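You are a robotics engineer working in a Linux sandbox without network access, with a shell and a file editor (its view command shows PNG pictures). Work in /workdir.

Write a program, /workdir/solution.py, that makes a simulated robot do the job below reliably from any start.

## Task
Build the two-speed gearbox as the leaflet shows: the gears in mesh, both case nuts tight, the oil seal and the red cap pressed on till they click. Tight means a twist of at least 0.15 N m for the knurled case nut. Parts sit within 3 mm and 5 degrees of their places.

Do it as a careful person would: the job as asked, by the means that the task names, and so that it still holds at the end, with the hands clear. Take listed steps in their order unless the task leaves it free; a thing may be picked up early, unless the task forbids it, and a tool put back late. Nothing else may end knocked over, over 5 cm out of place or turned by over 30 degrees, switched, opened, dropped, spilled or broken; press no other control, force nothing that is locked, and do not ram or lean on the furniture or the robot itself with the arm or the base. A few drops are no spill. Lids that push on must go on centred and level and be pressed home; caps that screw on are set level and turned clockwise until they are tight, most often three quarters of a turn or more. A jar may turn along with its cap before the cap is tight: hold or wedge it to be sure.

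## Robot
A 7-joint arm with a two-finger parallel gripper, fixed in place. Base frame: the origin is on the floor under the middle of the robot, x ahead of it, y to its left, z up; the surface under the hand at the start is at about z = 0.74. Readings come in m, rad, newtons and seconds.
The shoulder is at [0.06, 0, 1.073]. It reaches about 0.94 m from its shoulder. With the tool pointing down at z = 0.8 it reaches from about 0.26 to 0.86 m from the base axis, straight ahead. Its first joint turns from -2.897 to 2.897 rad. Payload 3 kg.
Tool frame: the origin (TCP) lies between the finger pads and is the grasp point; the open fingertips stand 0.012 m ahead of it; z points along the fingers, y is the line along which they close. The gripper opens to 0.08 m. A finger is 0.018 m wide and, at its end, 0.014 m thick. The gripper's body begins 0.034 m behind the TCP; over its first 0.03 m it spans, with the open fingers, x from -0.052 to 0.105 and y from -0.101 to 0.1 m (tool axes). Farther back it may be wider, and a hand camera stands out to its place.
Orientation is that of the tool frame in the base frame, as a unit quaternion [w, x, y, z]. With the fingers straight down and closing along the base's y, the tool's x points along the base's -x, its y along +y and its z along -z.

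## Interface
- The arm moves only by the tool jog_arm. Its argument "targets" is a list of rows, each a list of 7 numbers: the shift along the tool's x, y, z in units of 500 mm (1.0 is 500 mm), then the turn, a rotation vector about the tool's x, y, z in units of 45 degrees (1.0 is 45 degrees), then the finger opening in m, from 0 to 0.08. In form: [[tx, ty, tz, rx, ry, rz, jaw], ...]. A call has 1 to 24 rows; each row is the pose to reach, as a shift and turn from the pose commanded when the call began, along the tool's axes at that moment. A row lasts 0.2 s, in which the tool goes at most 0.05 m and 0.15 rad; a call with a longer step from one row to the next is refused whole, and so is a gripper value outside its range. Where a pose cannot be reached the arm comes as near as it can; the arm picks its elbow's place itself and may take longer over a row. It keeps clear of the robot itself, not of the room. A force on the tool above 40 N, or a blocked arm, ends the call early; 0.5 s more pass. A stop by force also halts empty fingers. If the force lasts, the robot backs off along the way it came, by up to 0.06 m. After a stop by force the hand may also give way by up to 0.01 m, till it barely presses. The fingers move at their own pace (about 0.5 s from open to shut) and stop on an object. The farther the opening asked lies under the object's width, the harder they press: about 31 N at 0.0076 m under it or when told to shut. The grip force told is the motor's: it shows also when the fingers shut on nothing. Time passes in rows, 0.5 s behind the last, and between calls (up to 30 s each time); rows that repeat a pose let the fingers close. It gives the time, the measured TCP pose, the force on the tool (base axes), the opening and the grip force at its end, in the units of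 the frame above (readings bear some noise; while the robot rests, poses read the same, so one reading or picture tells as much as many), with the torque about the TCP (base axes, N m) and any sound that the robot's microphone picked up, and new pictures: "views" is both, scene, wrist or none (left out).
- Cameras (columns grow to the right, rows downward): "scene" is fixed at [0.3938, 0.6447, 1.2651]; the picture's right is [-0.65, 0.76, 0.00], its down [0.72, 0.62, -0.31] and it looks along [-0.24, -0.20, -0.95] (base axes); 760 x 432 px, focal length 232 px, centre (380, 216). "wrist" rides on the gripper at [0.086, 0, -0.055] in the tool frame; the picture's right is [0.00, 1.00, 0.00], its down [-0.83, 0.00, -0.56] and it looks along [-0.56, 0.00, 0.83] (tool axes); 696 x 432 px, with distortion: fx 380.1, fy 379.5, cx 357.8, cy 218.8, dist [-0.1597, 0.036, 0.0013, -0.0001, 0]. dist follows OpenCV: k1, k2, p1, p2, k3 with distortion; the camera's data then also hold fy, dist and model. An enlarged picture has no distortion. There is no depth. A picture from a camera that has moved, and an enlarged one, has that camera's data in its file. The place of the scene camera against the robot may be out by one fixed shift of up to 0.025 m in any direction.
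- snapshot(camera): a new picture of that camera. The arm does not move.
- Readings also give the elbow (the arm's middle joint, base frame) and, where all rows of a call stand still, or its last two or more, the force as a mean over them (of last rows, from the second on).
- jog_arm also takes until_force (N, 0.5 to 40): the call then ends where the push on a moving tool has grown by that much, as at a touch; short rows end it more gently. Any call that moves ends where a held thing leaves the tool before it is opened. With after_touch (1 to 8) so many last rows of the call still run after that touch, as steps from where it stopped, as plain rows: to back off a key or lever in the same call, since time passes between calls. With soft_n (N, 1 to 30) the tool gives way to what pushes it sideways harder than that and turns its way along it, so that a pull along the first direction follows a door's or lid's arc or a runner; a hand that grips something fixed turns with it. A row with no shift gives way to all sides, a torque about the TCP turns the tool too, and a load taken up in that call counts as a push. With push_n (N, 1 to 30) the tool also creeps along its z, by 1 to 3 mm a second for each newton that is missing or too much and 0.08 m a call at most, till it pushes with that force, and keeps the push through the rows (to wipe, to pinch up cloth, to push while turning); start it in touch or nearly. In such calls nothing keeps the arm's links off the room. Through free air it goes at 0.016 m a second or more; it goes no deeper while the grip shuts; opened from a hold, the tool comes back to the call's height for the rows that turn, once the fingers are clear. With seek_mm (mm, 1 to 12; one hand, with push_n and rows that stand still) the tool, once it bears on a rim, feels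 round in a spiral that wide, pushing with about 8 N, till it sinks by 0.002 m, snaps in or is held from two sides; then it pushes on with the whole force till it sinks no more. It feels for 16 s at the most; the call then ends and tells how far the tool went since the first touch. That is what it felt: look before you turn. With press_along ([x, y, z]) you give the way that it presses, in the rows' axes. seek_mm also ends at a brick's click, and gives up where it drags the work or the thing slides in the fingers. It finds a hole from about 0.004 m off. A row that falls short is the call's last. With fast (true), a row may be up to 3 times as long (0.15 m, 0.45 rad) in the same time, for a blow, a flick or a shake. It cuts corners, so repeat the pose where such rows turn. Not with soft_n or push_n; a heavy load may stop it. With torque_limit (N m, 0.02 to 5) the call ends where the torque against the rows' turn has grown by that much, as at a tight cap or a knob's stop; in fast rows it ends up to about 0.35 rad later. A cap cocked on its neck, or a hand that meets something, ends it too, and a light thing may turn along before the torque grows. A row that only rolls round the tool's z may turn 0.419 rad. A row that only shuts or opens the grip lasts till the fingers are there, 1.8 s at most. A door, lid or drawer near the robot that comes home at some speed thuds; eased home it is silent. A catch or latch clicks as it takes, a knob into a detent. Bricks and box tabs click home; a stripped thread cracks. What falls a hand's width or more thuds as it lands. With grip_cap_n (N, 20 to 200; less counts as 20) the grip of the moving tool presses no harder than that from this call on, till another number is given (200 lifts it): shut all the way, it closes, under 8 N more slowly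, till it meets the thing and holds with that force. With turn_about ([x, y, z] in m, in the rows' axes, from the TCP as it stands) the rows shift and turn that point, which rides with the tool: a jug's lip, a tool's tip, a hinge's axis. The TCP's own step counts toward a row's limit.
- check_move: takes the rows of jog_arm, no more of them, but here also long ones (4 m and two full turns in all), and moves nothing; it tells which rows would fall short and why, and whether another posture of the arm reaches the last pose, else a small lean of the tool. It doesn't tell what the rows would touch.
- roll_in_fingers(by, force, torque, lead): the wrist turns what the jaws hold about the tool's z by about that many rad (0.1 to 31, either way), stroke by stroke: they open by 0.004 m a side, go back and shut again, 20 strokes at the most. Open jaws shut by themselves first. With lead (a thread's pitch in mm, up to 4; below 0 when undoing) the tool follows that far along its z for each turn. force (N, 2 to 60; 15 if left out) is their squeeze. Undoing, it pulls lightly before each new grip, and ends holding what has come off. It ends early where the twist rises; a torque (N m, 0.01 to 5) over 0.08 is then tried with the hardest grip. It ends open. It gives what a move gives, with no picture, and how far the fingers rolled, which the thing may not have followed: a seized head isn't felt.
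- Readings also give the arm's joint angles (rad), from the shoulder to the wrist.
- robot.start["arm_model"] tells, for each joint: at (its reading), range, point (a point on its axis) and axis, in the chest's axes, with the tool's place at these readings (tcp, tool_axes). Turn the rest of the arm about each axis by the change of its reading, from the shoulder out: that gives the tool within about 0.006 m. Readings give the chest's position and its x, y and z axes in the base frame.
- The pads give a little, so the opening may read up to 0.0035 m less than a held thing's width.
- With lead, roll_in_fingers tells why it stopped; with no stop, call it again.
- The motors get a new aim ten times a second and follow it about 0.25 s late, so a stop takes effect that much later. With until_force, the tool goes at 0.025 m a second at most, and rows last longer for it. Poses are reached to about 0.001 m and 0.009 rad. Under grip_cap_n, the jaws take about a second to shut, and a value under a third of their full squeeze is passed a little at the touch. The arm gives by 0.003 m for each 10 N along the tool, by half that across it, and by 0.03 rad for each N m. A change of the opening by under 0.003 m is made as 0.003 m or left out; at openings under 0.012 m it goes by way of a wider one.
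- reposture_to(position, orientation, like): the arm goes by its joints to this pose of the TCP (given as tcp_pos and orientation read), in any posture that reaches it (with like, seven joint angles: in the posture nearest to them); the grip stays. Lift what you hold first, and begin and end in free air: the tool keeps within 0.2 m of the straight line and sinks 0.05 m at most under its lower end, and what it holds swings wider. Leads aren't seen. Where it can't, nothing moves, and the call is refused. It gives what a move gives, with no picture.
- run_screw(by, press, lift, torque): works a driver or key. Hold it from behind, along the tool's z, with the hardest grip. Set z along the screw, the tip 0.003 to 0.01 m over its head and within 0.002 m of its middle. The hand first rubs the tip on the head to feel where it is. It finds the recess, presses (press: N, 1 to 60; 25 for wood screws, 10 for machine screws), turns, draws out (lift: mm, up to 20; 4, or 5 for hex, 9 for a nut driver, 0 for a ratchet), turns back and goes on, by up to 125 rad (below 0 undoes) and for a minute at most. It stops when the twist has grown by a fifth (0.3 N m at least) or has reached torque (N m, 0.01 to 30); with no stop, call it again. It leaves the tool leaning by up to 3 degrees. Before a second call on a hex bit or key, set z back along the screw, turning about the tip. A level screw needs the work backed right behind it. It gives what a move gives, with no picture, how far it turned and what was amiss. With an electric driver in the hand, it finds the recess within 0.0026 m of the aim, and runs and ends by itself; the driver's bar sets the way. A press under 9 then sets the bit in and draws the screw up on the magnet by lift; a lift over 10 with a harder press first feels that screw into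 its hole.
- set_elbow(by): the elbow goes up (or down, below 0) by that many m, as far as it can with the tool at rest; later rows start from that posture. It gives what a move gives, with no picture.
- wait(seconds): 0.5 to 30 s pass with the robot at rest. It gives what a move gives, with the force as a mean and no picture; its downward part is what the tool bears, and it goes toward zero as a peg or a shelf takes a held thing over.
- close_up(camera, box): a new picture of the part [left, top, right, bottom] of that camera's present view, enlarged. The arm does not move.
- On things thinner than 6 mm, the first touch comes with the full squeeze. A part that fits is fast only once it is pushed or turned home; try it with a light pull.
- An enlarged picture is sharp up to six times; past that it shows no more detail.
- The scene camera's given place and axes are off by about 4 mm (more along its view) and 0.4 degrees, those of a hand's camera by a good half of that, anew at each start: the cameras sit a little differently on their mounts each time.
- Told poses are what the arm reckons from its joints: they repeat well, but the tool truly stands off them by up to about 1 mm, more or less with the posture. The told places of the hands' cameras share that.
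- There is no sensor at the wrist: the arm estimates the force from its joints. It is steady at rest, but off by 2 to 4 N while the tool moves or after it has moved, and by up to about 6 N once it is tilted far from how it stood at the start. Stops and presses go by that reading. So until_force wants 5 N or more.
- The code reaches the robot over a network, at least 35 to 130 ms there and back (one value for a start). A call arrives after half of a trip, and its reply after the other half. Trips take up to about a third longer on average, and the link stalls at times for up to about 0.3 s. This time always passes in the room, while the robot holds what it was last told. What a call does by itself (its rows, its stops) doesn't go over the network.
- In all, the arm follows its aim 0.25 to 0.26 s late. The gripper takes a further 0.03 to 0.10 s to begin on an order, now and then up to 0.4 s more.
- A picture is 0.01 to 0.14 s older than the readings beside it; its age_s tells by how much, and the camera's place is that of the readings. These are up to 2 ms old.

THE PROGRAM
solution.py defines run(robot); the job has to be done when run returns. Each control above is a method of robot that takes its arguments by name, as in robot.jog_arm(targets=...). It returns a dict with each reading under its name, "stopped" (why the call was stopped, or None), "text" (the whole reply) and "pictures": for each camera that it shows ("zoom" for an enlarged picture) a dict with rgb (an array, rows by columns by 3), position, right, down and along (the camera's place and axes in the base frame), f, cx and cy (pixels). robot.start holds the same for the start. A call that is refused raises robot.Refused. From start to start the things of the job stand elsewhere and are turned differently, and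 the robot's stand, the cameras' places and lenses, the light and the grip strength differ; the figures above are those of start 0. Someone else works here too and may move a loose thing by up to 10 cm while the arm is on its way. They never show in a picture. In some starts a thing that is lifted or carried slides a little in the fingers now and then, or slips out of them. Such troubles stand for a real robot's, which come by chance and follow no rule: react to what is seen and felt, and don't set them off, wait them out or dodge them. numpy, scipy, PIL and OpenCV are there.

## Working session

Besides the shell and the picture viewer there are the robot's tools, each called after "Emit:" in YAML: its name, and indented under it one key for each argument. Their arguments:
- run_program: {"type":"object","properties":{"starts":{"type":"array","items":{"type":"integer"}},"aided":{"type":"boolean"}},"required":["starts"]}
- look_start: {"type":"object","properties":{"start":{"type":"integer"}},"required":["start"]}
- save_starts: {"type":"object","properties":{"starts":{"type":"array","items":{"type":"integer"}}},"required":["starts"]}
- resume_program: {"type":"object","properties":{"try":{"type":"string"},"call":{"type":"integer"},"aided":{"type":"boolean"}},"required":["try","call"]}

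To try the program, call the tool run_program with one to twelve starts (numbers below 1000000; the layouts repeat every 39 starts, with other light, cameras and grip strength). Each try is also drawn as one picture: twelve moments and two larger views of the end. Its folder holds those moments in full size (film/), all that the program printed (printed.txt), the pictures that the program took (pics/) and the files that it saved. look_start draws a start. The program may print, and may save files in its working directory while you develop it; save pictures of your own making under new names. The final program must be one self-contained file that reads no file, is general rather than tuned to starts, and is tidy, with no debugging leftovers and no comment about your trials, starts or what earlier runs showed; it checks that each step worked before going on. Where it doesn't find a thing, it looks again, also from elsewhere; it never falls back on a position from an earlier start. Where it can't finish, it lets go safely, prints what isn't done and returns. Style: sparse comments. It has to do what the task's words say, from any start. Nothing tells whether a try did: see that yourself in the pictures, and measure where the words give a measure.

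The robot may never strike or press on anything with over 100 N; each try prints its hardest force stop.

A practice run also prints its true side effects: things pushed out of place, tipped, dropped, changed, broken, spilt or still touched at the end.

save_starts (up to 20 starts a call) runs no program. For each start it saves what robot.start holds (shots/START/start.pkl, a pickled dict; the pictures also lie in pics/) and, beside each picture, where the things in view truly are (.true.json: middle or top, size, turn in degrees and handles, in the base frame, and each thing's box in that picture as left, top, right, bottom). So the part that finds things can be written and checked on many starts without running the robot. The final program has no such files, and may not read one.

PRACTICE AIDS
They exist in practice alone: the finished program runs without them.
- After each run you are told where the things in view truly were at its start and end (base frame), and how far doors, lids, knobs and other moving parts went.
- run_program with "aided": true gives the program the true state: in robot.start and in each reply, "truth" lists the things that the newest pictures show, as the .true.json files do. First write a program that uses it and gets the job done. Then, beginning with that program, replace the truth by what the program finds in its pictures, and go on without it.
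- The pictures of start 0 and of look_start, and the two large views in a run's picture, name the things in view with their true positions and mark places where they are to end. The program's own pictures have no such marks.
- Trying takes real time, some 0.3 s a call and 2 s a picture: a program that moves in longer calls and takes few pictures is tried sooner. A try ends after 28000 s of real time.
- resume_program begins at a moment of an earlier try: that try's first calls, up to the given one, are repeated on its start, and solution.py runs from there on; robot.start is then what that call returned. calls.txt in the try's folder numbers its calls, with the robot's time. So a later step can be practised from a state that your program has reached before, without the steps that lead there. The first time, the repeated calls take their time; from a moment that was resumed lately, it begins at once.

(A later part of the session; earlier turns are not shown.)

```bash
cd /workdir && sed -n 290,560p src/h_job.py
```

```text
    def hover(self, part, grip):
        tool = part.pose @ grip.local
        back = HOVER - max(0.0, apply(inv(tool), part.middle)[2]) + (25 if part.shape.radius > 50 else 0)
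        for T in (tool @ pose((0, 0, -back)), shifted(tool, back * UP)):
            if reachable(T, 712) and clearance(T, 80, self.things()) > 4:
                return T
        return self.aloft(tool)

    def approach(self, goal, force, step=4.0):
        """The last stretch to a pose, with the arm's slack taken out; it ends early at a touch."""
        way, lag = unit(goal[:3, 3] - self.arm.aim[:3, 3]), self.arm.lag
        return self.arm.follow([shifted(goal, lag - way * (lag @ way))], step, until_force=force, pressing=True)

    def clasp(self, part, grip):
        """Goes down round a part and shuts the fingers on it."""
        tool, self.arm.jaw = part.pose @ grip.local, grip.opening
        self.move(tool @ pose((0, 0, -min(40.0, 14 + part.shape.height))), step=20)
        grounded = headroom(tool, grip.opening, self.boards) < 0.5
        if self.approach(shifted(tool, 3 * grounded * UP), 10) and grounded:
            self.approach(shifted(tool, -3 * UP), 6, 0.8)
        self.forget(part.middle, 0)
        if norm(self.arm.tool[:3, 3] - tool[:3, 3]) > 3.2:
            self.unreached.append(tool)
            self.forget(part.middle, 110)
            raise Trouble(f"the fingers met something over the {part.name}")
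        self.arm.grip(0)
        self.held, self.grip = Thing(part.name, inv(self.arm.tool) @ part.pose), grip
        note("gripped", part.name, self.arm.width, grip.width, self.arm.reply["gripper_force"])
        if not self.holding():
            self.let_go(grip.opening)
            raise Trouble(f"the fingers missed the {part.name}")

    def let_go(self, opening):
        """Opens the fingers and draws them straight up."""
        self.arm.grip(opening)
        self.last_seen[self.held.name], self.held = self.carried().middle, None
        self.move(*(shifted(self.arm.aim, up * UP) for up in (4, 9, 15, 30, 49)), rest=0)

    def clear_spots(self, part):
        """Level places with room for a part and the fingers, best first."""
        cells = apply(self.frame, [(x, y, 0) for x in range(-420, 421, 20) for y in range(-260, 141, 20)])
        reach = np.linalg.norm((cells - SHOULDER)[:, :2], axis=1)
        others = np.vstack([thing.skin[::3] for thing in self.things(but=part) if thing.name != "leaflet"])
        others = others[others[:, 2] > BOARD + 1]
        room = np.min([np.linalg.norm(cells[:, None, :2] - some[:, :2], axis=2).min(1) for some in np.array_split(others, 20)], 0)
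        rim = np.max([150 - np.abs(apply(inv(board.pose), cells)[:, :2]).max(1) for board in self.boards], 0)
        size = part.shape.radius
        cost = (np.maximum(0, size + 55 - room) / 10 + np.abs(reach - 520) / 120 + np.maximum(0, size + 35 - rim) / 15
                + np.linalg.norm(cells - part.middle, axis=1) / 400 + self.daring * self.chance.random(len(cells)))
        good = np.flatnonzero((rim > 0.6 * size + 10) & (room > size + 8) & (reach > 370))
        spots = []
        for spot in cells[good[np.argsort(cost[good])]] * (1, 1, 0) + BOARD * UP:
            spots += [spot] * all(norm(spot - other) > 50 for other in spots)
        return spots[:10]

    def can_stand_up(self, part, things):
        """Whether the hand can lean far over a lying part from the side of its top, as it must to stand it up."""
        tool = hand(part.middle, heading(-part.pose[:3, 2]), STEEPEST)
        tool = shifted(tool, -headroom(tool, 40, self.boards) * UP)
        sideways = abs(part.pose[:3, 2] @ direction(azimuth(part.middle))) < 0.4
        return sideways and wrist_roll(tool) < ROLL_RANGE[1] - 0.2 and reachable(tool, 690) and clearance(tool, 40, things) > 5

    def way_down(self, part, local, opening, spots, lean):
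        """Where the tool sets a held part down with its axis leaning so far, after the cost; None if nowhere."""
        things, stances, most = self.things(but=part), [], min(4.0, 60 / part.shape.height)
        if local[2, 2] > 0 and not KINDS[part.name].sided:
            local = pose(2 * part.shape.middle, FLIP) @ local
        for side in (1, -1)[:1 + (0 < lean < PI)]:
            tool = pose(rotation=between((FLIP @ inv(local))[:3, 2], rot([0, side * lean, 0]) @ UP)) @ FLIP
            points = apply(tool @ inv(local), part.shape.points)
            tool = shifted(tool, -np.r_[points[:, :2].mean(0), points[:, 2].min()])
            if tool[2, 2] < -0.55 and apply(tool, hand_boxes(round(opening))[2])[:, 2].min() > TABLE - BOARD - most:
                stances += [spin(yaw) @ tool for yaw in np.arange(16) * PI / 8]
        for number, spot in enumerate(spots):
            options = []
            for tool in (shifted(stance, spot) for stance in stances):
                fall = max(0.0, 1 - headroom(tool, opening, self.boards))
                if fall < most and reachable(tool, 690):
                    cost = tilt(tool @ FLIP) + 0.6 * abs(tool[:3, 2] @ direction(azimuth(spot))) + 0.5 * fall + self.doubt(tool)
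                    roll = abs(wrist_roll(tool) - np.mean(ROLL_RANGE))
                    roll = 4 * abs(roll - PI / 2) if part.shape.radius > 50 else roll     # leaves both sides of a large part in reach
                    options.append((cost + 0.1 * (number + roll), tool, shifted(tool, fall * UP)))
            for cost, resting, tool in sorted(options, key=lambda option: option[0]):
                if abs(lean - PI / 2) > 0.5 or self.can_stand_up(Thing(part.name, resting @ inv(local)), things):
                    if clearance(tool, opening, things) > 3:
                        return cost, tool
        return None

    def restage(self, part, shifts=(0,)):
        """A grip that lets a part be set down in the open, more upright if it can be, with the spots and the lean for that."""
        kind, spots, known = KINDS[part.name], self.clear_spots(part), {}
        (low, high), slant = kind.span, tilt(part.pose)
        spare = min(0.4, np.arctan2(2 * part.shape.pieces[0].size.max() - 2, part.shape.height) / 2) * (part.shape.radius < 50)
        if slant > 2.1:
            leans = [(PI / 2, 0), (PI / 2 + 0.2, 1), (PI, 10)]
        else:
            leans = [(0.0, 0), (spare / 2, 1), (spare, 2)] + [(PI / 2, 10)] * (slant > 0.8)
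        heights = np.linspace(low + 1, high - 1, 6) if slant > 0.8 else TIP + np.linspace(min(kind.tip, low + 1.5), max(kind.tip, high - 4), 3)
        if 0.8 < slant < 2.1:
            part.pose = part.pose @ spin(np.arctan2(part.pose[2, 1], part.pose[2, 0]))
        grips = list(grips_on(part, self.boards, np.radians(np.arange(-180, 180, 5)), heights, shifts))

        def worth(grip):
            key = tuple(np.round(np.r_[inv(grip.local)[::2, 2] * 30, inv(grip.local)[::2, 3]]))
            if key not in known and clearance(part.pose @ grip.local, grip.width + 3, [part]) > 0:
                ways = ((lean, cost, self.way_down(part, grip.local, grip.opening, spots[:10 if cost > 5 else 4], lean)) for lean, cost in leans)
                known[key] = next(((way[0] + cost, (spots, lean)) for lean, cost, way in ways if way), None)
            return known.get(key)

        for grip in grips:
            grip.cost += 1.5 * angle_between((part.pose @ grip.local)[:3, 2], -UP)
        return self.best_grip(part, grips, worth)

    def askew(self, part):
        """Like restage, for a lying part that the fingers can only take at an angle; it swings into line as they shut."""
        lying, middle, things = Thing(part.name, part.pose), part.middle, self.things(but=part)
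        for skew in (0.25, -0.25, 0.5, -0.5) if 0.8 < tilt(part.pose) < 2.1 else ():
            part.pose = pose(middle, spin(skew)) @ shifted(lying.pose, -middle)
            if plan := self.restage(part):
                tool, plan[0].opening = part.pose @ plan[0].local, plan[0].width + 12 + 30 * abs(skew)
                if clearance(tool, plan[0].opening, things + [lying]) > 0.5:
                    return plan
        part.pose = lying.pose
        return None

    def set_down(self, spots, lean):
        """Puts the held part on a clear spot."""
        part, opening = self.carried(), min(80.0, self.grip.width + 9)
        for looked in (False, True):
            way = self.way_down(part, inv(self.held.pose), opening, spots, lean)
            if way is None:
                raise Trouble(f"there is no way to set the {part.name} down")
            self.travel(shifted(way[1], 40 * UP))
            if not looked:
                spots = sorted(spots, key=lambda spot: norm(spot - self.carried().middle))
                self.inspect_held()
        self.move(shifted(way[1], 7 * UP), step=15)
        self.approach(shifted(way[1], -0.3 * UP), 6, 1.5)
        part = self.carried()
        note("set down", part.name, np.degrees(tilt(part.pose)), np.degrees(tilt(self.arm.tool @ FLIP)))
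        self.let_go(opening)
        self.loose.append(Thing(part.name, top_up(part)))

    def put_aside(self):
        """Lowers whatever the fingers hold onto a clear spot, by feel."""
        part = self.carried()
        spot = self.clear_spots(part)[0]
        tool = hand(spot + (TIP + 2) * UP, azimuth(spot) + PI + 0.8)
        tool = shifted(tool, (spot - self.carried(tool).middle) * (1, 1, 0))
        self.travel(shifted(tool, min(90.0, 2 * part.shape.extent + 10) * UP))
        self.approach(tool, 6, 2.0)
        self.let_go(min(80.0, self.arm.width + 15))

    def freedom(self, part, things):
        """How many ways the hand has to come down on a part."""
        tools = [hand(part.middle, yaw) for yaw in (heading(part.pose[:3, 2]) + np.arange(2) * PI if abs(part.pose[2, 2]) < 0.7 else np.arange(4) * PI / 2)]
        opening = min(80.0, KINDS[part.name].grips[0][2] + 10)
        tools = [shifted(T, (1 - headroom(T, opening, self.boards)) * UP) for T in tools]
        return sum(reachable(T) and clearance(T, opening, things) > 3 for T in tools)

    def push_path(self, moved, others, angle, stroke, yaw, lean, aside, rise):
        """The path on which the shut fingers push the moved things, their tips so high over the ground; None if it isn't clear."""
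        way, middle, skin = direction(angle), moved[0].middle, moved[0].skin[moved[0].skin[:, 2] > TABLE + rise]
        tool = pose(middle, rot(lean * direction(azimuth(middle) - PI / 2)) @ hand((0, 0, 0), yaw)[:3, :3])
        tips = apply(tool, [(x, y, TIP) for x in (-9, 9) for y in (-14.5, 14.5)])
        behind = np.ptp(tips @ way) / 2 + 2 - ((skin - middle) @ way).min()
        tool = shifted(tool, middle - tips.mean(0) - behind * way + aside * direction(angle + PI / 2))
        path = [shifted(tool, share * (stroke + 2) * way) for share in (0, 0.5, 1)]
        lift = max(-3, rise - min(headroom(T, 0, self.boards) for T in path))
        path = [shifted(T, lift * UP) for T in path]
        touching = skin[:, 2].max() - apply(path[0], hand_boxes(0)[2])[:, 2].min() > 2.5
        if touching and all(reachable(T) for T in path) and not self.doubt(path[0]) and clearance(path[0], 0, moved) > 0.5:
            return path if all(clearance(T, 0, others) > 1 for T in path) else None
        return None

    def way_out(self, part):
        """A path that pushes a part toward open ground, or None."""
        skin, things, options = part.skin[::4], self.things(but=part), []
        around = np.vstack([thing.skin for thing in things])
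        around = around[(around[:, 2] > skin[:, 2].min() + 3) & (around[:, 2] < skin[:, 2].max() + 5)]
        around = KDTree(np.vstack([around, part.middle + 500])[:, :2])
        for angle, stroke in itertools.product(np.arange(16) * PI / 8, (25.0, 45.0)):
            way = direction(angle)
            room = [around.query((skin + share * stroke * way)[:, :2])[0].min() for share in (0, 0.2, 0.5, 1)]
            if min(room[1:]) < min(room[0], 3) - 0.5 or Room.inset(part.middle + 2 * stroke * way) < min(70, Room.inset(part.middle)):
                continue
            gain = min(room[-1], 35) / 10 + 2 * min(2, self.freedom(Thing(part.name, shifted(part.pose, stroke * way)), things)) - stroke / 40
            cost = abs(norm((part.middle + stroke * way - SHOULDER)[:2]) - 520) / 60 - gain + self.daring * self.chance.random()
            options += [(cost + abs(lean) + abs(aside) / 4, angle, stroke, angle + turn, lean, aside)
                        for turn, lean, aside in itertools.product(np.arange(4) * PI / 2, (0, 0.3, 0.6, -0.2, -0.5), (0, 9, -9))]
        return next(filter(None, (self.push_path([part], things, *option[1:], 1.2) for option in sorted(options))), None)

    def way_to_make_room(self, part):
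        """A path that pushes the gearbox a little way off a part that is hemmed in beside it, or None."""
        away, others = self.case.middle - part.middle, [self.leaflet] + self.boards + self.loose
        angle = heading(away) + wrap(heading(self.case.pose[:3, 0]) - heading(away), PI / 2)
        if self.shoved or norm(away[:2]) > 190 or Room.inset(self.case.skin + SHOVE * direction(angle)) < 5:
            return None
        stances = itertools.product((36, 42, 54, 66), (0, 0.2, 0.4), angle + np.arange(8) * PI / 4)
        return next(filter(None, (self.push_path(self.gearbox(), others, angle, SHOVE, yaw, lean, 0, rise) for rise, lean, yaw in stances)), None)

    def push(self, path, force):
        """Pushes along a path with the shut fingers; returns how far they went."""
        self.travel(shifted(path[0], 40 * UP), 0)
        if self.approach(path[0], 8):
            self.arm.follow(path[1:], 3, until_force=force)
        else:
            self.unreached.append(path[0])
        gone = (self.arm.aim - path[0])[:3, 3] * (1, 1, 0)
        note("push", np.round(gone), self.arm.reply["ft_force"])
        self.move(shifted(self.arm.aim, -0.1 * gone), shifted(self.arm.aim, 45 * UP), step=10)
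        return gone

    def nudge(self, part):
        """Gets a part that offers no grip into the open."""
        if path := self.way_out(part):
            place = part.middle + self.push(path, 12)
            self.forget(part.middle, 0)
            self.last_seen[part.name] = place
        elif path := self.way_to_make_room(part):
            self.shoved, self.case.pose = True, shifted(self.case.pose, 0.93 * self.push(path, 30))
            self.travel(self.viewpoint(self.case.middle, 300, 0.3), 80)
            self.inspect_case(40.0)
        else:
            raise Trouble(f"there is no grip on the {part.name}")

    def fetch(self, name, worth):
        """Takes a part along its axis with a grip that worth accepts, after setting it upright or in the open if need be."""
        part, seen, shifts = None, False, 0
        for _ in range(14):
            if part not in self.loose:
                part, seen = self.find(name), False
            plan = self.straight_grip(part, worth)
            grip, staging = (plan[0], None) if plan else self.restage(part) or self.askew(part) or self.restage(part, (-6.5, 6.5)) or (None, None)
            if not plan and shifts > 1 and tilt(part.pose) < 0.1:
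                break
            if grip is None and seen:
                self.nudge(part)
                seen = False
                continue
            hover = self.hover(part, grip) if grip else self.viewpoint(part.middle, 190, 0.4)
            if not seen or norm(hover[:3, 3] - self.arm.aim[:3, 3]) > 8 or norm(rotvec(inv(hover) @ self.arm.aim)) > 0.3:
                self.travel(hover, 80)
                seen = self.inspect(part)
                continue
            self.clasp(part, grip)
            self.move(shifted(self.arm.aim, 16 * UP), step=5, rest=0)
            if plan:
                return
            shifts += tilt(part.pose) < 0.1
            self.set_down(*staging)
            part, seen = self.loose[-1], False
        raise Trouble(f"the {name} could not be taken")

    def free_hand(self):
        """Lifts the hand clear after a trouble; what is caught on the gearbox is let go rather than pulled at."""
        self.arm.follow([self.arm.tool])
        if not self.held and self.arm.width > self.arm.jaw + 3:
            self.arm.grip(min(80.0, self.arm.width + 6))
        if self.held:
            low = self.aloft(self.arm.aim)[2, 3] > self.arm.aim[2, 3] + 25
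            lost = self.arm.dropped or self.arm.width < 3 or (low and not self.holding())
            if lost or (low and not self.arm.follow([shifted(self.arm.aim, 25 * UP)], 2.5, until_force=12, pressing=True)):
                self.arm.follow([self.arm.tool])
                self.let_go(min(80.0, max(self.arm.width, self.grip.width * (self.arm.width > 3)) + 5))
        self.arm.follow([self.aloft(self.arm.aim)], 10)
```

```bash
cd /workdir && cat src/i_build.py
```

```text
# ---------------------------------------------------------------- building

@dataclass
class Seat:
    """A part's place in the case frame."""
    name: str
    at: tuple
    z: float                # its foot when home
    entry: float            # its foot where it first comes to something
    drop: float = 0.0       # how far over its rest it may be let go
    keyed: str = ""         # the shaft whose flats it must match
    mate: str = ""          # the gear that it must mesh with
    sway: float = 0.0       # how far it is turned to and fro on its way in
    tight: bool = False
    proud: float = 0.0      # how far over home it rests till it is screwed or pressed down
    press: float = None     # the opening at which the fingertips press it on


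PATIENCE = 16
STROKE, LEAD, TWIST = 1.5, 0.27, 0.2     # a nut's turn and descent in one stroke, and the N m that it must stand
SEATS = [
    *[Seat("bearing", at, 30, 35, 1, sway=0.25, tight=True) for at in (MAIN, LAY)],
    Seat("lay shaft", LAY, 31, 40, sway=0.12, tight=True), Seat("main shaft", MAIN, 31, 40, sway=0.12, tight=True),
    Seat("large gear", MAIN, 42, 113, 27, sway=0.04), Seat("pinion", LAY, 42, 88, 7, "lay shaft", "large gear", 0.02),
    Seat("spacer", LAY, 51, 88, 17, sway=0.06), Seat("selector ring", MAIN, 51, 113, 18, "main shaft", sway=0.02),
    Seat("small brass gear", LAY, 63, 88, 5, "lay shaft", sway=0.02),
    Seat("large brass gear", MAIN, 63, 113, 5, mate="small brass gear", sway=0.02),
    Seat("washer", MAIN, 72, 113, 6),
    *[Seat("dowel", at, 34, 44, 3, sway=0.2, tight=True) for at in DOWEL_HOLES],
    Seat("gasket", (0, 0), 44, 113, 19.5), Seat("cover", (0, 0), 45.5, 113),
    *[Seat("nut", at, 81.5, 95, proud=7.5) for at in STUDS],
    Seat("seal", MAIN, 87.5, 113, 6, sway=0.06, proud=1.2, press=14.5),
    Seat("sprocket", MAIN, 97.2, 113, 2, "main shaft", sway=0.02),
    Seat("cap", MAIN, 104.8, 113, 6, sway=0.06, proud=1.2, press=0),
]


class Builder(Bench):
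    """Fits the parts into the case."""

    def placed(self, name):
        return next(part for part in self.fitted if part.name == name)

    # ---- planning

    def turns(self, seat):
        """The turns about its axis, in the case frame, at which a part may enter its seat and go home."""
        if seat.name in ("gasket", "cover"):
            return [(0.0, 0.0)]
        period = KINDS[seat.name].period
        if seat.mate:
            mate, side = self.placed(seat.mate), PI * (seat.at == LAY)
            meshing = side + period / 2 - wrap(heading(mate.pose[:3, 0]) - side - PI, KINDS[mate.name].period) * period / KINDS[mate.name].period
        if seat.keyed:
            entries = heading(self.placed(seat.keyed).pose[:3, 0]) + np.arange(6) * PI / 3
            return [(turn, turn + wrap(meshing - turn, period) if seat.mate else turn) for turn in entries]
        return [(turn, turn) for turn in (meshing + np.arange(round(2 * PI / period)) * period if seat.mate else np.arange(24) * PI / 12)]

    def tool_at(self, seat, z, turn, local=None):
        part = self.case.pose @ pose((*seat.at, z), spin(turn))
        return part @ (inv(self.held.pose) if local is None else local)

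    def way_in(self, seat, local, width, turns, known):
        """The best way to bring a part held so into its seat: its cost, then its two turns and the height to let go at."""
        options, things, rest = [], self.gearbox() + [self.leaflet] + self.loose, seat.z + seat.proud
        most = seat.drop + 4 * bool(self.held)
        for first, last in turns:
            tools = [self.tool_at(seat, rest, turn, local) for turn in (first, last, last - seat.sway, last + seat.sway)]
            if not all(reachable(shifted(T, up * UP)) for T in tools for up in (0, 80)) or np.ptp([wrist_roll(T) for T in tools]) > 2:
                continue
            key = tuple(np.round(np.r_[tools[1][:3, 3] * 0.5, tools[1][:3, 0] * 14]))
            if key not in known:
                drops = np.linspace(0, most, 1 + int(np.ceil(most / 1.5)))
                states = [(tools[1], width + 5), (tools[2], width - 1.5), (tools[3], width - 1.5)]
                gaps = ((drop, min(clearance(shifted(T, drop * UP), opening, things, 3.0) for T, opening in states)) for drop in drops)
                known[key] = next(((drop, gap) for drop, gap in gaps if gap > min(0.9, 0.2 + drop)), None)
            if known[key]:
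                drop, gap = known[key]
                roll = wrist_roll(tools[1])
                cost = 0.2 * drop + 0.6 * (3 - gap) + 4 * abs(last - first) + 2 * max(0, 0.3 - min(roll - ROLL_RANGE[0], ROLL_RANGE[1] - roll))
                options.append((cost + 0.1 * abs(roll - wrist_roll(self.arm.aim)) + self.doubt(tools[0]), (first, last, rest + drop)))
        return min(options, key=lambda option: option[0], default=None)

    # ---- looking

    def look_at(self, part, yaw):
        """Goes to look at a part's place on the case, which is searched for from farther off if it has moved."""
        for _ in range(3):
            self.travel(self.viewpoint(apply(self.case.pose, part.middle), 190, 0.6, yaw), 80)
            if self.inspect_case(20.0, [part]):
                return
            yaw = self.chance.uniform(-PI, PI)
            self.travel(self.viewpoint(self.case.middle, 380, 0.1, yaw))
            self.inspect_case(120.0, [part])
        raise Trouble("the case is not to be seen")

    def inspect_fitted(self, part, rises=(0,)):
        """Measures a part on the gearbox that may stand higher by one of the rises: its likeness and its pose there."""
        kind, home = KINDS[part.name], self.case.pose @ part.pose
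        view = self.picture(apply(home, part.shape.middle + np.mean(rises) * UP), part.shape.extent + 4 + np.ptp(rises) / 2)
        blockers = [thing for thing, own in zip(self.gearbox(), [None] + self.fitted) if own is not part]
        turns = np.arange(kind.phases + 2) * kind.period / (kind.phases + 2) if 0 < kind.period < 2 else (0,)
        guesses = [home @ pose(rise * UP, spin(turn)) for rise in rises for turn in turns]
        guesses = sorted(guesses, key=lambda T: -support(part.shape, T, [view], blockers))[:4] + guesses[:1]
        found = [fit(part.shape, T, [view], (1.5, 1, 0.7, 0.5), (0.4, 0.4, 0.7, 0.02, 0.02, 0.1), blockers=blockers) for T in guesses]
        score, T = max(((presence(Thing(part.name, T), [view], blockers), T) for T in found), key=lambda pair: pair[0])
        note("fitted", part.name, score, view, Thing(part.name, T), inv(self.case.pose) @ T)
        return score, inv(self.case.pose) @ T

    def inspect_mates(self, seat):
        """Measures how the shaft and the gear that a part must fit are turned, from where neither shaft hides the other."""
        side = min(self.case.pose[:3, 1], -self.case.pose[:3, 1], key=lambda way: way @ direction(azimuth(self.case.middle)))
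        for part in (self.placed(name) for name in (seat.keyed, seat.mate) if name):
            self.look_at(part, heading(side))
            score, T = self.inspect_fitted(part)
            part.pose = pose(part.pose[:3, 3], spin(heading(T[:3, 0]))) if score > LIKELY else part.pose

    def on_seat(self, seat, turn):
        """The part, in the case frame, if it sits in or over its seat; turn is how it was let go there, if it was."""
        if self.held or seat.name not in self.missing() or norm((self.last_seen.get(seat.name, np.zeros(3)) - self.case.middle)[:2]) > 130:
            return None
        home = Thing(seat.name, pose((*seat.at, seat.z), spin(turn or 0.0)))
        outward = heading(self.case.pose[:3, :3] @ home.middle)
        for yaw, reach in ((None, seat.drop + seat.proud + 6), (outward, seat.entry - seat.z + 2), (outward + 2, seat.entry - seat.z + 2)):
            self.look_at(home, yaw)
            score, T = self.inspect_fitted(home, np.arange(0, reach, 2.0))
            if score > (0.52 if turn is None else 0.42):
                return Thing(seat.name, T)
        return None

    # ---- putting in

    def line_up(self, seat):
        """Holds the part over its seat and measures both; returns the way in."""
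        over = max([seat.entry + 6] + [thing.skin[:, 2].max() - TABLE - 30 for thing in self.gearbox()])
        for looked in (False, True):
            way = self.way_in(seat, inv(self.held.pose), self.grip.width, self.turns(seat), {})
            if way is None:
                raise Trouble(f"the {seat.name} sits badly in the fingers")
            self.travel(self.tool_at(seat, over, way[1][0]))
            if not looked:
                self.inspect_held()
                if not self.inspect_case():
                    self.travel(shifted(self.arm.aim, 150 * UP))
                    self.inspect_case(120.0)
                    raise Trouble("the case is not where it was")
        return way[1]

    def foot(self):
        return apply(inv(self.case.pose), self.carried().pose[:3, 3])[2]

    def work_down(self, seat, z, turn, aside, sway, rows, force):
        """Lowers the held part toward z, turning it to and fro so that it finds its way; rows more are spent there."""
        heights = np.r_[np.arange(self.foot() - 1.5, z, -1.5), np.full(rows, z)]
        turns = turn + sway * np.sin(np.arange(len(heights))[::-1] * min(PI / 2, 0.13 / max(sway, 0.01)))
        poses = [shifted(self.tool_at(seat, *row), aside) for row in zip(heights, turns)]
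        self.arm.follow(poses, until_force=force, pressing=True)
        note("lower", seat.name, z, self.foot(), np.round(aside, 1), self.arm.reply["ft_force"], self.arm.width)
        if not self.holding():
            raise Trouble(f"the {seat.name} has left the fingers")

    def lower(self, seat, z, turn, enough):
        """Works the held part down toward z till its foot is low enough; where it meets a rim, it feels round for the way in."""
        slack, wide = self.arm.lag * (1, 1, 0), max(seat.sway, 0.1 * bool(seat.keyed or seat.mate))
        offsets = [np.zeros(3)] * 2 + [r * direction(k * PI / 2 + r) for r in (0.8, 1.6) for k in range(4)]
        tries, lowest = [slack + offset for offset in offsets], None
        for number in range(24):
            if not tries:
                break
            aside = tries.pop(0)
            if number > 1:
                self.move(shifted(self.arm.tool, 2.5 * UP), shifted(self.tool_at(seat, self.foot() + 2.5, turn), aside), step=3)
            self.work_down(seat, z - 0.3, turn, aside, *((wide, 12) if number else (seat.sway, 1)), 10)
            if self.foot() < enough:
                return aside
            if lowest is None or self.foot() < lowest - 4:
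                tries, lowest = [aside + offset for offset in offsets[1 + bool(number):]], self.foot()
        raise Trouble(f"the {seat.name} does not go in")

    def insert(self, seat, first, last, low):
        """Lowers the held part into its seat and lets it go; returns its turn there."""
        if last != first and self.foot() > 66:
            self.lower(seat, 66, first, 67.5)
            self.move(self.tool_at(seat, 66, last))
        if seat.tight:
            aside = self.lower(seat, seat.entry - 3.5, last, seat.entry - 1.2) if self.foot() > seat.entry - 1.2 else np.zeros(3)
            for _ in range(2):
                self.work_down(seat, low - 3, last, aside, seat.sway, 14, 20)
                if self.foot() < low + 0.8:
                    break
        else:
            self.lower(seat, low, last, low + (2.2 if seat.proud else 1.3))
        self.let_go(self.grip.width + 5)
        return last

    def install(self, seat):
        if not self.held:
            self.inspect_mates(seat)
            known, turns = {}, self.turns(seat)
            self.fetch(seat.name, lambda grip: self.way_in(seat, grip.local, grip.width, turns, known))
        way = self.line_up(seat)
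        self.move(self.tool_at(seat, seat.entry + 3, way[0]), step=10)
        return self.insert(seat, *way)

    # ---- making fast

    def reseat(self, seat, part):
        """Takes hold of a part that stands too high and works it down."""
        known, turns = {}, [min(self.turns(seat), key=lambda pair: abs(wrap(pair[0] - heading(part.pose[:3, 0]))))]
        part = Thing(part.name, self.case.pose @ part.pose)
        plan = self.straight_grip(part, lambda grip: self.way_in(seat, grip.local, grip.width, turns, known))
        if plan is None:
            raise Trouble(f"there is no grip on the {seat.name}")
        self.travel(self.hover(part, plan[0]))
        self.clasp(part, plan[0])
        return self.insert(seat, *plan[1])

    def press(self, seat, part, step):
        """Presses a part home with the fingertips till it clicks; longer steps press harder before the arm stops."""
        tips = apply(self.case.pose, (*seat.at, part.pose[2, 3] + part.shape.height))
        touch = hand(tips + TIP * UP, lean_and_yaw(self.arm.aim)[1])
        self.travel(shifted(touch, 25 * UP), seat.press)
        self.approach(shifted(touch, 2 * UP), 8)
        for depth in np.arange(2 * step, part.pose[2, 3] - seat.z + 14 + 4 * step, 2 * step):
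            if self.arm.clicked or not self.arm.follow([shifted(touch, -depth * UP)], step, pressing=True):
                break
            note("press", seat.name, depth, self.arm.tool[2, 3] - touch[2, 3], self.arm.reply["ft_force"])
        self.move(shifted(touch, 25 * UP), step=8, rest=0)

    def stroke(self, start, push=0.0, **options):
        """Grips a nut anew at start and turns it clockwise; returns how far the hand turned."""
        back = norm(rotvec(inv(start) @ self.arm.aim))
        self.arm.send([self.arm.aim @ spin(-back * k / 4) for k in range(5)] + [start] * 2, pressing=True, jaws=[27] * 6 + [0])
        if abs(self.arm.width - 21) > 3:
            raise Trouble("the fingers missed the nut")
        self.arm.send([shifted(start, -push * UP) @ spin(STROKE * k / 4) for k in range(5)], pressing=True, **options)
        return norm(rotvec(inv(start) @ self.arm.tool))

    def screw_down(self, seat, part):
        """Turns a nut down as hard as the fingers can; tells whether it then stands TWIST stroke after stroke."""
        middle, rise = apply(self.case.pose, (*seat.at, seat.z + 7 + TIP)), part.pose[2, 3] - seat.z
        sides = [hand(middle, heading(self.case.pose[:3, 0]) + side) for side in (0, PI)]
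        start = min(sides, key=lambda T: abs(wrist_roll(T) - np.mean(ROLL_RANGE))) @ spin(-STROKE / 2)
        self.travel(shifted(start, 32 * UP), 28)
        if not self.approach(start, 10):
            raise Trouble("the fingers met something over the nut")
        start, self.arm.jaw, stops = self.arm.aim, 0, []
        for count in range(max(3, int(rise / LEAD))):
            self.stroke(start, 2.0 * (count < 2 and rise > 4))
        while rise < 1.2 and len(stops) < 12 and sum(stops[-5:]) < 4:
            stops.append(self.stroke(start, torque_limit=TWIST) < 0.7)
        note("strokes", rise, [int(stop) for stop in stops])
        self.arm.grip(28)
        self.move(shifted(self.arm.aim, 32 * UP), step=10, rest=0)
        return sum(stops[-5:]) >= 4

    def fit_in(self, seat):
        """Brings a part into its seat and makes it fast, looking after each step."""
        turn, efforts, troubles, tight = None, 0, 0, False
        self.arm.clicked, self.daring, self.unreached = False, 0.0, []
        while troubles < PATIENCE and efforts < 9:
            try:
                part = self.on_seat(seat, turn)
                if part is None:
                    troubles, turn = troubles + (turn is not None), None
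                    turn = self.install(seat)
                    continue
                rise, efforts = part.pose[2, 3] - seat.z, efforts + 1
                if seat.name == "nut" and (rise > 1.2 or not tight):
                    tight = self.screw_down(seat, part)
                elif seat.press is not None and (rise > 2.2 or not self.arm.clicked):
                    self.press(seat, part, 1.0 + efforts)
                elif rise > (1.3 if seat.tight and efforts < 3 else 2.4):
                    turn = self.reseat(seat, part)
                else:
                    return self.record(seat, part)
            except MISHAPS as trouble:
                note("TROUBLE", trouble)
                troubles += 1
                self.daring = min(0.3 * (troubles - 1), 2.0)
                self.recover(keep=troubles % 2)
        raise Trouble(f"the {seat.name} is not fitted")

    def record(self, seat, part):
        self.wanted.remove(seat.name)
        self.last_seen.pop(seat.name)
        self.fitted.append(Thing(seat.name, pose((*seat.at, seat.z), spin(heading(part.pose[:3, 0])))))
        if seat.name == "cover":
            self.case, self.fitted = Thing("closed case", self.case.pose), [self.placed("main shaft")]

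    def recover(self, keep):
        """Lifts the hand clear after a trouble and puts down what it holds, unless that is to be kept and well held."""
        for way in ("upright", "by feel", "by feel"):
            try:
                self.free_hand()
                if self.held and not (keep and self.holding()):
                    if way == "upright":
                        self.set_down(self.clear_spots(self.carried()), 0.0)
                    else:
                        self.put_aside()
                return
            except MISHAPS as trouble:
                note("TROUBLE in recover", trouble)
                keep = False

    def find_bench(self):
        for attempt in range(5):
            try:
                return self.look_round()
            except MISHAPS as trouble:
                note("TROUBLE in look", trouble)
                self.daring = attempt + 1.0
                self.recover(keep=False)
        raise Trouble("the bench is not to be made out")

    def withdraw(self):
        self.recover(keep=False)
        with contextlib.suppress(*MISHAPS):
            self.travel(self.aloft(upright_arm(self.arm.aim)), 80)
```

```bash
cd /workdir && cat src/f_bench.py src/g_plan.py
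```

```text
# ---------------------------------------------------------------- the bench

GRID = 2.5
STANDING = (40, 40, 0.3, 0.002, 0.002, 0.3)


def plan_view(views, image_of, height):
    """The pictures' mean, seen from straight above, over the robot's surroundings; also each cell's place."""
    steps = np.arange(-1150, 1150, GRID, dtype=np.float32)
    places = np.dstack([*np.meshgrid(steps, steps), np.full((len(steps),) * 2, np.float32(height))])
    images, strips = [image_of(view) for view in views], []
    for strip in np.array_split(places, 20):
        shown = [view.shows(strip) for view in views]
        total = sum(view.sample(image, view.project(strip)) * seen for view, image, seen in zip(views, images, shown))
        strips.append(total / np.maximum(sum(shown), 1))
    return np.vstack(strips), places


def patches(mask, closing):
    """The filled outlines of a mask's patches, largest first."""
    mask = cv2.morphologyEx(np.uint8(mask), cv2.MORPH_OPEN, np.ones((3, 3)))
    mask = cv2.morphologyEx(mask, cv2.MORPH_CLOSE, np.ones((closing, closing)))
    outlines = sorted(cv2.findContours(mask, cv2.RETR_EXTERNAL, cv2.CHAIN_APPROX_NONE)[0], key=cv2.contourArea, reverse=True)
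    return [cv2.fillConvexPoly(np.zeros_like(mask), cv2.convexHull(outline), 1) > 0 for outline in outlines[:4]]


def read_bench(views):
    """From overview pictures: the bench's frame, its boards, the leaflet and the case's place; None if they don't show."""
    for _ in range(2):
        wood = np.vstack([view.chroma()[view.tint("wood") > 0.9] for view in views])
        green = np.vstack([view.chroma()[view.tint("table") > 0.9] for view in views])
        if min(len(wood), len(green)) < 2000:
            return None
        View.cast = View.cast + (np.median(wood, 0) - TINTS["wood"] + np.median(green, 0) - TINTS["table"]) / 2
        for view in views:
            view.forget()
    green, places = plan_view(views, lambda view: view.tint("table"), TABLE)
    table = patches(green > 0.5, 9)[0]
    boards = []
    for patch in patches((plan_view(views, lambda view: view.tint("wood"), BOARD)[0] > 0.45) & table, 5):
        centre, sides, angle = cv2.minAreaRect(places[patch][:, :2].copy())
        if 255 < min(sides) and max(sides) < 345:
            T = pose((*centre, TABLE), spin(np.radians(angle)))
            boards.append(fit(SHAPES["board"], T, views, (25, 15, 8, 5), STANDING))
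    if len(boards) != 2:
        return None
    boards.sort(key=lambda T: -azimuth(T[:3, 3]))
    along = heading(boards[1][:3, 3] - boards[0][:3, 3])
    boards = [T @ spin(PI / 2 * round((along - heading(T[:3, 0])) / (PI / 2))) for T in boards]
    frame = pose((boards[0][:3, 3] + boards[1][:3, 3]) / 2, spin(along + np.mean([wrap(heading(T[:3, 0]) - along) for T in boards])))
    middle, _, angle = cv2.minAreaRect(places[table][:, :2].copy())
    outline = pose((*middle, TABLE), spin(along + wrap(np.radians(angle) - along, PI / 2)))
    half = np.abs(apply(inv(outline), places[table])[:, :2]).max(0)
    if len(views) < 5 and (half - np.abs(apply(inv(outline), [T[:3, 3] for T in boards])[:, :2]) < (260, 170)).any():
        return None
    Room.table, Room.half = outline, half
    blue = plan_view(views, lambda view: view.tint("blue"), TABLE + 12)[0] * table
    blue[apply(inv(frame), places)[..., 1] > 230] = 0
    case = places.reshape(-1, 3)[cv2.blur(blue, (64, 64)).argmax()].astype(float)
    paper = plan_view(views, lambda view: view.tint("grey") * (view.log[..., 1] > np.median(view.log[..., 1])), BOARD)[0]
    sheets = patches((paper > 0.7) & table & (apply(inv(frame), places)[..., 1] > 130), 11)
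    if not sheets:
        return None
    sheet = apply(inv(frame), places[sheets[0]])
    foot = sheet[sheet[:, 1] < sheet[:, 1].min() + 60]
    T = frame @ pose(((foot[:, 0].min() + foot[:, 0].max()) / 2, foot[:, 1].min() + 8, 10), rot([LEAFLET_SLOPE, 0, 0]))
    leaflet = fit(SHAPES["leaflet"], T, views, (25, 15, 8, 5), (30, 30, 2, 0.02, 0.002, 0.2), frame)
    return frame, [Thing("holder board", boards[0]), Thing("gear board", boards[1])], Thing("leaflet", leaflet), case


def find_case(view, near):
    shape, label = SHAPES["case"], [[x, -66, 12] for x in np.linspace(-38, 38, 20)]
    turns = [pose((*near[:2], TABLE), spin(k * PI / 36)) for k in range(72)]
    found = [fit(shape, T, [view], (5, 3, 2), STANDING) for T in search(view, shape, ("grey", "blue"), turns, 50)[:6]]
    return max(found, key=lambda T: support(shape, T, [view]) + 0.3 * view.sample(view.tint("brass"), view.project(apply(T, label))).mean())


def ground(boards, points, margin=0.0):
    """The height of the table or board under each point."""
    on_board = [np.abs(apply(inv(board.pose), points)[..., :2]).max(-1) < 150 + margin for board in boards]
    return np.where(np.any(on_board, 0), BOARD, TABLE)


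# ---------------------------------------------------------------- finding parts

SURE, LIKELY = 0.55, 0.3


def attitudes(kind, leaning):
    """The rotations to try for a part: standing, or leaning and lying."""
    leans = kind.leans if leaning else ((0, 1), (180, 1))[:1 + (kind.leans is TUMBLING)]
    phases = min(kind.phases, 3) if leaning else kind.phases
    return [rot(direction(2 * PI * k / count) * np.radians(angle)) @ rot([0, 0, kind.period * n / phases])
            for angle, count in leans for k in range(count) for n in range(phases)]


def own_colour(thing, views, blockers=()):
    """The share of a part that shows in its colour."""
    shares, filling = [], apply(thing.pose, thing.shape.filling)
    for view in views:
        tint = np.maximum(view.tint(*KINDS[thing.name].colours), np.float32(0.7) * (view.rgb.max(-1) > 247))
        shares += list(view.sample(tint, view.project(filling))[in_sight(view, filling, blockers)])
    return float(np.sum(shares) / (len(shares) + 2))


def likeness(thing, view, blockers=()):
    """How well a picture bears out a part on the bench, by its edges and by its colour against the ground."""
    outside = view.sample(view.tint(*KINDS[thing.name].colours), surround(view, thing.shape, thing.pose)).mean()
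    colour = min(1.0, (2.5 if "shaft" in thing.name else 1.25) * own_colour(thing, [view])) * (1 - 0.7 * outside)
    return support(thing.shape, thing.pose, [view], blockers) * (0.2 + 0.8 * colour)


def presence(thing, views, blockers):
    """How well the pictures bear out a part on the gearbox, where the ground may have its colour."""
    colour = own_colour(thing, views, blockers) / (0.68 if thing.name == "gasket" else 0.4)
    return support(thing.shape, thing.pose, views, blockers) * min(1.0, colour) ** 2


def locate(name, view, near, radius, boards, leaning):
    """The best pose of a standing or a leaning part within radius of a place, after its likeness."""
    kind, shape, poses, found = KINDS[name], SHAPES[name], [], []
    for R in attitudes(kind, leaning):
        T = pose((0, 0, 0), R) @ pose(-shape.middle)
        rise = np.ptp(apply(T, shape.points)[:, 2]) / 2
        height = TABLE + rise + 4 * (abs(R[2, 2]) < 0.1) if leaning else ground(boards, near) + kind.raised + rise
        poses.append(shifted(T, view.onto(view.project(near), height)))
    for T in search(view, shape, kind.colours, poses, radius)[:5 if leaning else 3] if poses else []:
        thing = refined(Thing(name, T), view, boards, 0.15 if leaning or shape.radius > 50 else 0.03)
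        found.append((likeness(thing, view, boards) - 0.03 * leaning, thing))
    return max(found, key=lambda pair: pair[0], default=(0.0, None))


def top_up(thing):
    """A part's pose, turned over if it points down and its ends are alike."""
    return thing.pose if thing.pose[2, 2] >= 0 or KINDS[thing.name].sided else thing.pose @ pose(2 * thing.shape.middle, FLIP)


def refined(thing, view, boards, lean):
    """The part fitted to a picture, and set down on the surface that it seems to rest on."""
    shape, kind = thing.shape, KINDS[thing.name]
    T = fit(shape, thing.pose, [view], (3.5, 2.5, 1.5, 1, 0.7)[int(shape.radius < 50):], (9, 9, 3, lean, lean, 0.2), blockers=boards)
    T = top_up(Thing(thing.name, T))
    axis, middle = T[:3, 2] * np.sign(T[2, 2]), apply(T, shape.middle)
    level = angle_between(axis, UP) < (0.035 if shape.radius > 50 else 0.07)
    rested = pose(middle, between(axis, UP)) @ shifted(T, -middle) if level else T
    points = apply(rested, shape.points)
    lowest = points[points[:, 2].argmin()]
    floor = ground(boards, middle) if level else ground(boards, lowest, -2)
    gap = min(floor - lowest[2], BOARD + kind.raised - lowest[2], key=abs) if kind.raised else floor - lowest[2]
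    if abs(gap) < 1 + 3 * level + 0.018 * norm(view.eye - middle):
        rested = shifted(rested, view.onto(view.project(middle), middle[2] + gap) - middle)
        lean = 0.002 if level else 0.02
        T = fit(shape, rested, [view], (1, 0.7), (3, 3, 0.1, lean, lean, 0.1), blockers=boards)
    return Thing(thing.name, T)


def recognise(part, view, boards, others):
    """What a close picture shows where a part is thought to be, after its likeness; it may be one of the others."""
    again, leaning = refined(part, view, boards, 0.15 if tilt(part.pose) > 0.03 else 0.03), tilt(part.pose) > 0.1
    found = [(likeness(again, view, boards), again), locate(part.name, view, part.middle, 12, boards, False)]
    if max(score for score, _ in found) < SURE + 0.05 or leaning:
        found.append(locate(part.name, view, part.middle, 12, boards, True))
    best = max(found, key=lambda pair: pair[0])
    if wrong_end(best[1], view) > 0:
        best = best[0], refined(Thing(part.name, end_for_end(best[1])), view, boards, 0.1)
    for name in others if best[0] < SURE + 0.05 else ():
        score, other = locate(name, view, part.middle, 14, boards, leaning)
        if score > max(SURE, best[0] + 0.15) and norm((other.middle - part.middle)[:2]) < 20:
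            best = score, other
    return best


def in_fingers(held, view):
    """A held part fitted to a picture, after its score; it may have slid and swung between the pads."""
    shape, kind, best = held.shape, KINDS[held.name], (-1.0, None)
    wide, turns = shape.radius > 50, (0, -0.25, 0.25, 0.5) if 0 < kind.period < 2 else (0,)
    pivot = apply(inv(held.pose), (0, 0, TIP - 3)) if wide else None
    for slid, sink in [(False, 0)] + [(True, sink) for sink in np.arange(0, 1 + (not wide) * shape.height / 3, 4)]:
        pitches = np.array((0, -0.15, 0.15, -0.3, 0.3, -0.5, 0.5)[:1 + 6 * slid]) * (0.35 if wide else 1)
        poses = [view.tool @ pose(rotation=rot([0, pitch, swing])) @ pose(-sink * view.tool[2, :3]) @ held.pose @ spin(turn * kind.period)
                 for pitch in pitches for turn in turns for swing in (0, -0.05, 0.05, -0.1, 0.1)[:1 + 4 * (wide and slid)]]
        slack = (4, 1.5 if wide else 0.5, 4, 0.03, 0.15, 0.1) if slid else (0.5, 0.35, 0.5, 0.01, 0.02, 0.08)
        for T in poses if wide else poses[:1] + search(view, shape, kind.colours, poses, 10 if slid else 3)[:3]:
            T = fit(shape, T, [view], (5, 3, 2, 1.2, 0.8, 0.5, 0.5)[2 * (not wide):], slack, view.tool, pivot=pivot)
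            best = max(best, (support(shape, T, [view]) - 0.02 * slid, Thing(held.name, T)), key=lambda pair: pair[0])
        if best[0] > SURE + 0.1:
            break
    return best


def end_for_end(thing):
    """A part's pose, turned over within the stretch that the fingers bear on."""
    return thing.pose @ pose((0, 0, sum(KINDS[thing.name].span)), FLIP)


def wrong_end(thing, view):
    """How much better a picture bears out a nut or cap turned over, by the edges in which the two differ."""
    if KINDS[thing.name].leans is not TUMBLING:
        return -1.0
    seen = [edge_terms(view, thing.shape, T, 0.7) for T in (thing.pose, end_for_end(thing))]
    pixels, scores = [view.project(points) / view.scale(thing.middle) for points, *_ in seen], []
    for own, other, (_, _, ways, strength) in zip(pixels, pixels[::-1], seen):
        telling = KDTree(other).query(own)[0] > 0.9 if len(other) else np.zeros(len(own), bool)
        scores.append(np.sum((strength * np.exp(-(ways / view.scale(thing.middle) / 0.4) ** 2))[telling]) / (telling.sum() + 8))
    return scores[1] - scores[0]


def with_bore(thing, view, blockers=()):
    """A gear turned by whole teeth till its six-sided bore agrees with the picture too."""
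    if thing.name not in ("pinion", "small brass gear", "sprocket"):
        return thing
    period = KINDS[thing.name].period
    turns = [thing.pose @ spin(k * period) for k in range(2 if thing.name == "sprocket" else round(2 * PI / period))]
    hub = hub_of(thing.name)
    return Thing(thing.name, max(turns, key=lambda T: support(hub, T, [view], blockers)))


@functools.cache
def hub_of(name):
    outer, *_, hole = SHAPES[name].pieces
    return Shape([Piece(CIRCLE, turned(0, hole.z[-1], 11), drawn=[]), hole], 0.4)


def look_alikes(name, names):
    return [other for other in sorted(set(names) - {name})
            if KINDS[other].colours[0] == KINDS[name].colours[0] and 0.6 < SHAPES[other].extent / SHAPES[name].extent < 1.67]


def blots(view, name):
    """Places in a picture where a blot of a part's colour and size lies, each after its strength."""
    kind, shape = KINDS[name], SHAPES[name]
    scale = view.scale(view.onto(view.centre, BOARD))
    size = min(shape.radius, 45) * scale
    tint = view.tint(*kind.colours[:1]) if name == "bearing" else view.tint(*kind.colours)
    if kind.colours[0] in ("grey", "brass"):
        tint = np.maximum(tint, np.float32(0.6) * (view.rgb.max(-1) > 247))
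    shrink = max(1, int(size / 6))
    tint, size = cv2.blur(tint, (shrink, shrink))[::shrink, ::shrink], size / shrink
    strength = cv2.GaussianBlur(tint, (0, 0), 0.8 * size) - cv2.GaussianBlur(tint, (0, 0), 1.9 * size)
    y, x = np.nonzero((strength > 0.03) & (strength == cv2.dilate(strength, np.ones((int(1.5 * size) | 1,) * 2))))
    pixels = np.c_[x, y] * shrink
    room = np.minimum(pixels, view.size - pixels).min(1) / scale
    places = view.onto(pixels, BOARD + min(shape.height / 2, 25))
    return [(s * min(1, r / (shape.extent + 8)), p) for s, r, p in zip(strength[y, x], room, places) if r > 0.6 * shape.radius + 3]


def covers(thing, place, margin):
    """Whether a place lies within a thing's outline as seen from above."""
    hull = cv2.convexHull(np.float32(thing.skin[:, :2]))
    if thing.name == "gasket" and OUTLINE.size_at(apply(inv(thing.pose), place)[:2]) < 19 - margin:
        return False
    return cv2.pointPolygonTest(hull, tuple(map(float, place[:2])), True) > -margin


def rummage(name, views, gearbox):
    """The best pose of a part that lies anyhow on the gearbox, after its presence; the first views look steeply down."""
    kind, shape, case, seeds, found = KINDS[name], SHAPES[name], gearbox[0], [], []
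    top = max(thing.skin[:, 2].max() for thing in gearbox if "shaft" not in thing.name)
    for view in views[:2]:
        seen = [edge_terms(view, thing.shape, thing.pose, 0.6, [t for t in gearbox if t is not thing], 3000) for thing in gearbox]
        explained = np.vstack([points[strength > 0.3] for points, _, _, strength in seen])
        for height in np.arange(TABLE + 22, top, 28):
            poses = [pose((*case.pose[:2, 3], height), R) @ pose(-shape.middle) for R in attitudes(kind, False) + attitudes(kind, True)]
            for T in search(view, shape, kind.colours, poses, 92, explained)[:6]:
                middle = apply(T, shape.middle)
                seeds += [shifted(T, view.onto(view.project(middle), height + up) - middle) for up in np.arange(-18, 19, 3)]
    reaches = (8, 5, 3.5, 2.5, 1.5, 1, 0.7)[2 * (shape.radius < 50):]
    seeds.sort(key=lambda T: -support(shape, T, views, (), 2 * reaches[0] / 3) * (0.3 + own_colour(Thing(name, T), views)))
    for T in seeds:
        if len(found) < 16 and not clashes(Thing(name, T), gearbox, 3.0) and all(apart(T, seed) > 5 for _, _, seed in found):
            thing = Thing(name, fit(shape, T, views, reaches, (9, 9, 9, 0.3, 0.3, 0.3), blockers=gearbox))
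            found.append((presence(thing, views, gearbox) * (not clashes(thing, gearbox, 1.2)), thing, T))
    return max(found, key=lambda entry: entry[0], default=(0.0, None))[:2]


def clashes(thing, others, depth):
    """Whether a thing reaches that deep into one of the others, or lies where its like does."""
    skin = thing.skin
    return any(other.shape.solid(apply(inv(other.pose), skin), depth).mean() > 0.03
               or (other.name == thing.name and norm(other.middle - thing.middle) < 6) for other in others)


def take_stock(views, wanted, boards, taken, disproved):
    """The wanted parts (names, with repeats) that the pictures show clear of the things taken."""
    found, guesses = [], []
    for leaning in (False, True):
        for name in sorted(set(wanted), key=lambda name: (-SHAPES[name].radius, -SHAPES[name].height)):
            seeds, tried = [(*blot, view) for view in views for blot in blots(view, name)], []
            for _, place, view in sorted(seeds, key=lambda seed: -seed[0]):
                if sum(thing.name == name for thing in found) >= wanted.count(name) or len(tried) >= 24:
                    break
                if any(covers(thing, place, 2) for thing in taken + found) or sum(norm(place - p) < 20 for p in tried) >= 2:
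                    continue
                tried.append(place)
                score, thing = locate(name, view, place, 8 + 0.35 * SHAPES[name].extent, boards, leaning)
                if score > SURE:
                    found.append(thing)
                elif score > 0.2 and not any(wrong.name == name and covers(wrong, thing.middle, 5) for wrong in disproved):
                    guesses.append((score, thing))
    for _, guess in sorted(guesses, key=lambda pair: -pair[0]):
        if (sum(thing.name == guess.name for thing in found) < wanted.count(guess.name)
                and not any(covers(thing, guess.middle, 2) for thing in taken + found)):
            found.append(guess)
    return found


# ---------------------------------------------------------------- room for the hand

@functools.cache
def hand_boxes(opening):
    """The hand as boxes in the tool frame: their low and high corners, and points all over them."""
    half = opening / 2
    finger = [((-9, half, -2), (9, half + 14.5, TIP)), ((-10, half + 1, -14), (10, half + 20, -2)), ((-10.5, half + 2, -34), (10.5, half + 27, -14))]
    boxes = finger + [((a[0], -b[1], a[2]), (b[0], -a[1], b[2])) for a, b in finger] + [
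        ((-19, -101, -100), (19, 101, -34)), ((-52, -22, -100), (-19, 22, -45.5)), ((19, -17, -100), (70, 17, -68)),
        ((70, -17, -100), (102.7, 17, -57)), ((84, -17, -57), (95, 17, -50)), ((-55, -55, -260), (55, 55, -100))]
    low, high = np.array(boxes, float).transpose(1, 0, 2)
    shares = np.array(list(itertools.product((0, 0.5, 1), (0, 0.5, 1), (0, 1))))
    return low, high, (low[:, None] + shares * (high - low)[:, None]).reshape(-1, 3)


def clearance(tool, opening, things, most=6.0):
    """The least gap between the hand or the wrist and the things, up to most."""
    low, high, corners = hand_boxes(round(opening))
    wrist = wrist_centre(tool) - WRIST_DEPTH * UP
    for thing in things:
        if thing.middle[2] + thing.shape.extent > wrist[2]:
            way = thing.skin - wrist
            most = np.maximum(np.hypot(way[:, 0], way[:, 1]) - WRIST_RADIUS, -way[:, 2]).min(initial=most)
        relative = inv(tool) @ thing.pose
        middle = apply(relative, thing.shape.middle)
        if thing.name != "leaflet" and np.maximum(low - middle, middle - high).max(1).min() > thing.shape.extent + most:
            continue
        if thing.shape.solid(apply(inv(relative), corners), -4.0 if thing.name == "leaflet" else 0.0).any():
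            return -1.0
        points = apply(relative, thing.shape.skin)
        points = points[(points[:, 2] < TIP + most) & (np.abs(points[:, :2]).max(1) < 110), None]
        most = np.maximum(low - points, points - high).max(-1).min(initial=most)
    return most


def headroom(tool, opening, boards):
    """The height of the hand's lowest point over the table or a board."""
    corners = apply(tool, hand_boxes(round(opening))[2])
    return float((corners[:, 2] - ground(boards, corners, 1.5)).min())


@dataclass
class Grip:
    """A tool pose in a part's frame, with the width held and the opening on the way there."""
    local: np.ndarray
    width: float
    opening: float
    cost: float


def bearing_length(local, kind, at):
    """How much of the part's side lies on the finger pads."""
    heights = np.linspace(*kind.span, 41)
    line = apply(inv(local), np.c_[np.tile(at, (41, 1)), heights])
    return np.ptp(heights) * np.mean((np.abs(line[:, 0]) < 8.8) & (line[:, 2] < TIP - 0.3) & (line[:, 2] > -7))


def grips_on(part, boards, pitches, heights, shifts=(0,)):
    """Grips that the arm reaches; pitches are against the part's axis. Where there is little to hold, the fingertips touch the ground."""
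    kind = KINDS[part.name]
    for (at, yaw, width), pitch, height, shift in itertools.product(kind.grips, pitches, heights, shifts):
        tool = part.pose @ hand((*at, height), yaw, pitch) @ pose((shift, 0, 0))
        if tool[2, 2] > -0.55 or abs(tool[2, 1]) > 0.45 or not reachable(tool):
            continue
        room = headroom(tool, width + 8, boards)
        for floor_gap in (1.1, 0.0):
            lift = max(0.0, floor_gap - room)
            local = inv(part.pose) @ shifted(tool, lift * UP)
            length = bearing_length(local, kind, at)
            if length >= 5 or room > 1.1:
                break
        if length >= min(3.0, 0.6 * np.ptp(kind.span)) and abs(apply(inv(local), (*at, height))[1]) < 1.2:
            strain = max(0.0, norm(wrist_centre(tool) - SHOULDER) - 700)
            yield Grip(local, width, width, 0.15 * lift + 3 * abs(tool[2, 1]) + 4 / min(length, 8) + 0.4 * strain)


def with_opening(grip, part, things, boards):
    """The grip with the widest opening that is clear on the way down, or None."""
    tool = part.pose @ grip.local
    floor_gap = min(1.1, headroom(tool, grip.width + 8, boards))
    for spare in (12, 8, 5):
        opening = min(80.0, grip.width + spare)
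        gap = min(clearance(tool @ pose((0, 0, -back)), opening, things) for back in (0, 25))
        if gap > 1.0 and headroom(tool, opening, boards) > floor_gap - 0.5 and clearance(tool, opening, [part]) > 0.3:
            return Grip(grip.local, grip.width, opening, grip.cost + 0.25 * (6 - gap) + 0.06 * (12 - spare))
    return None
```

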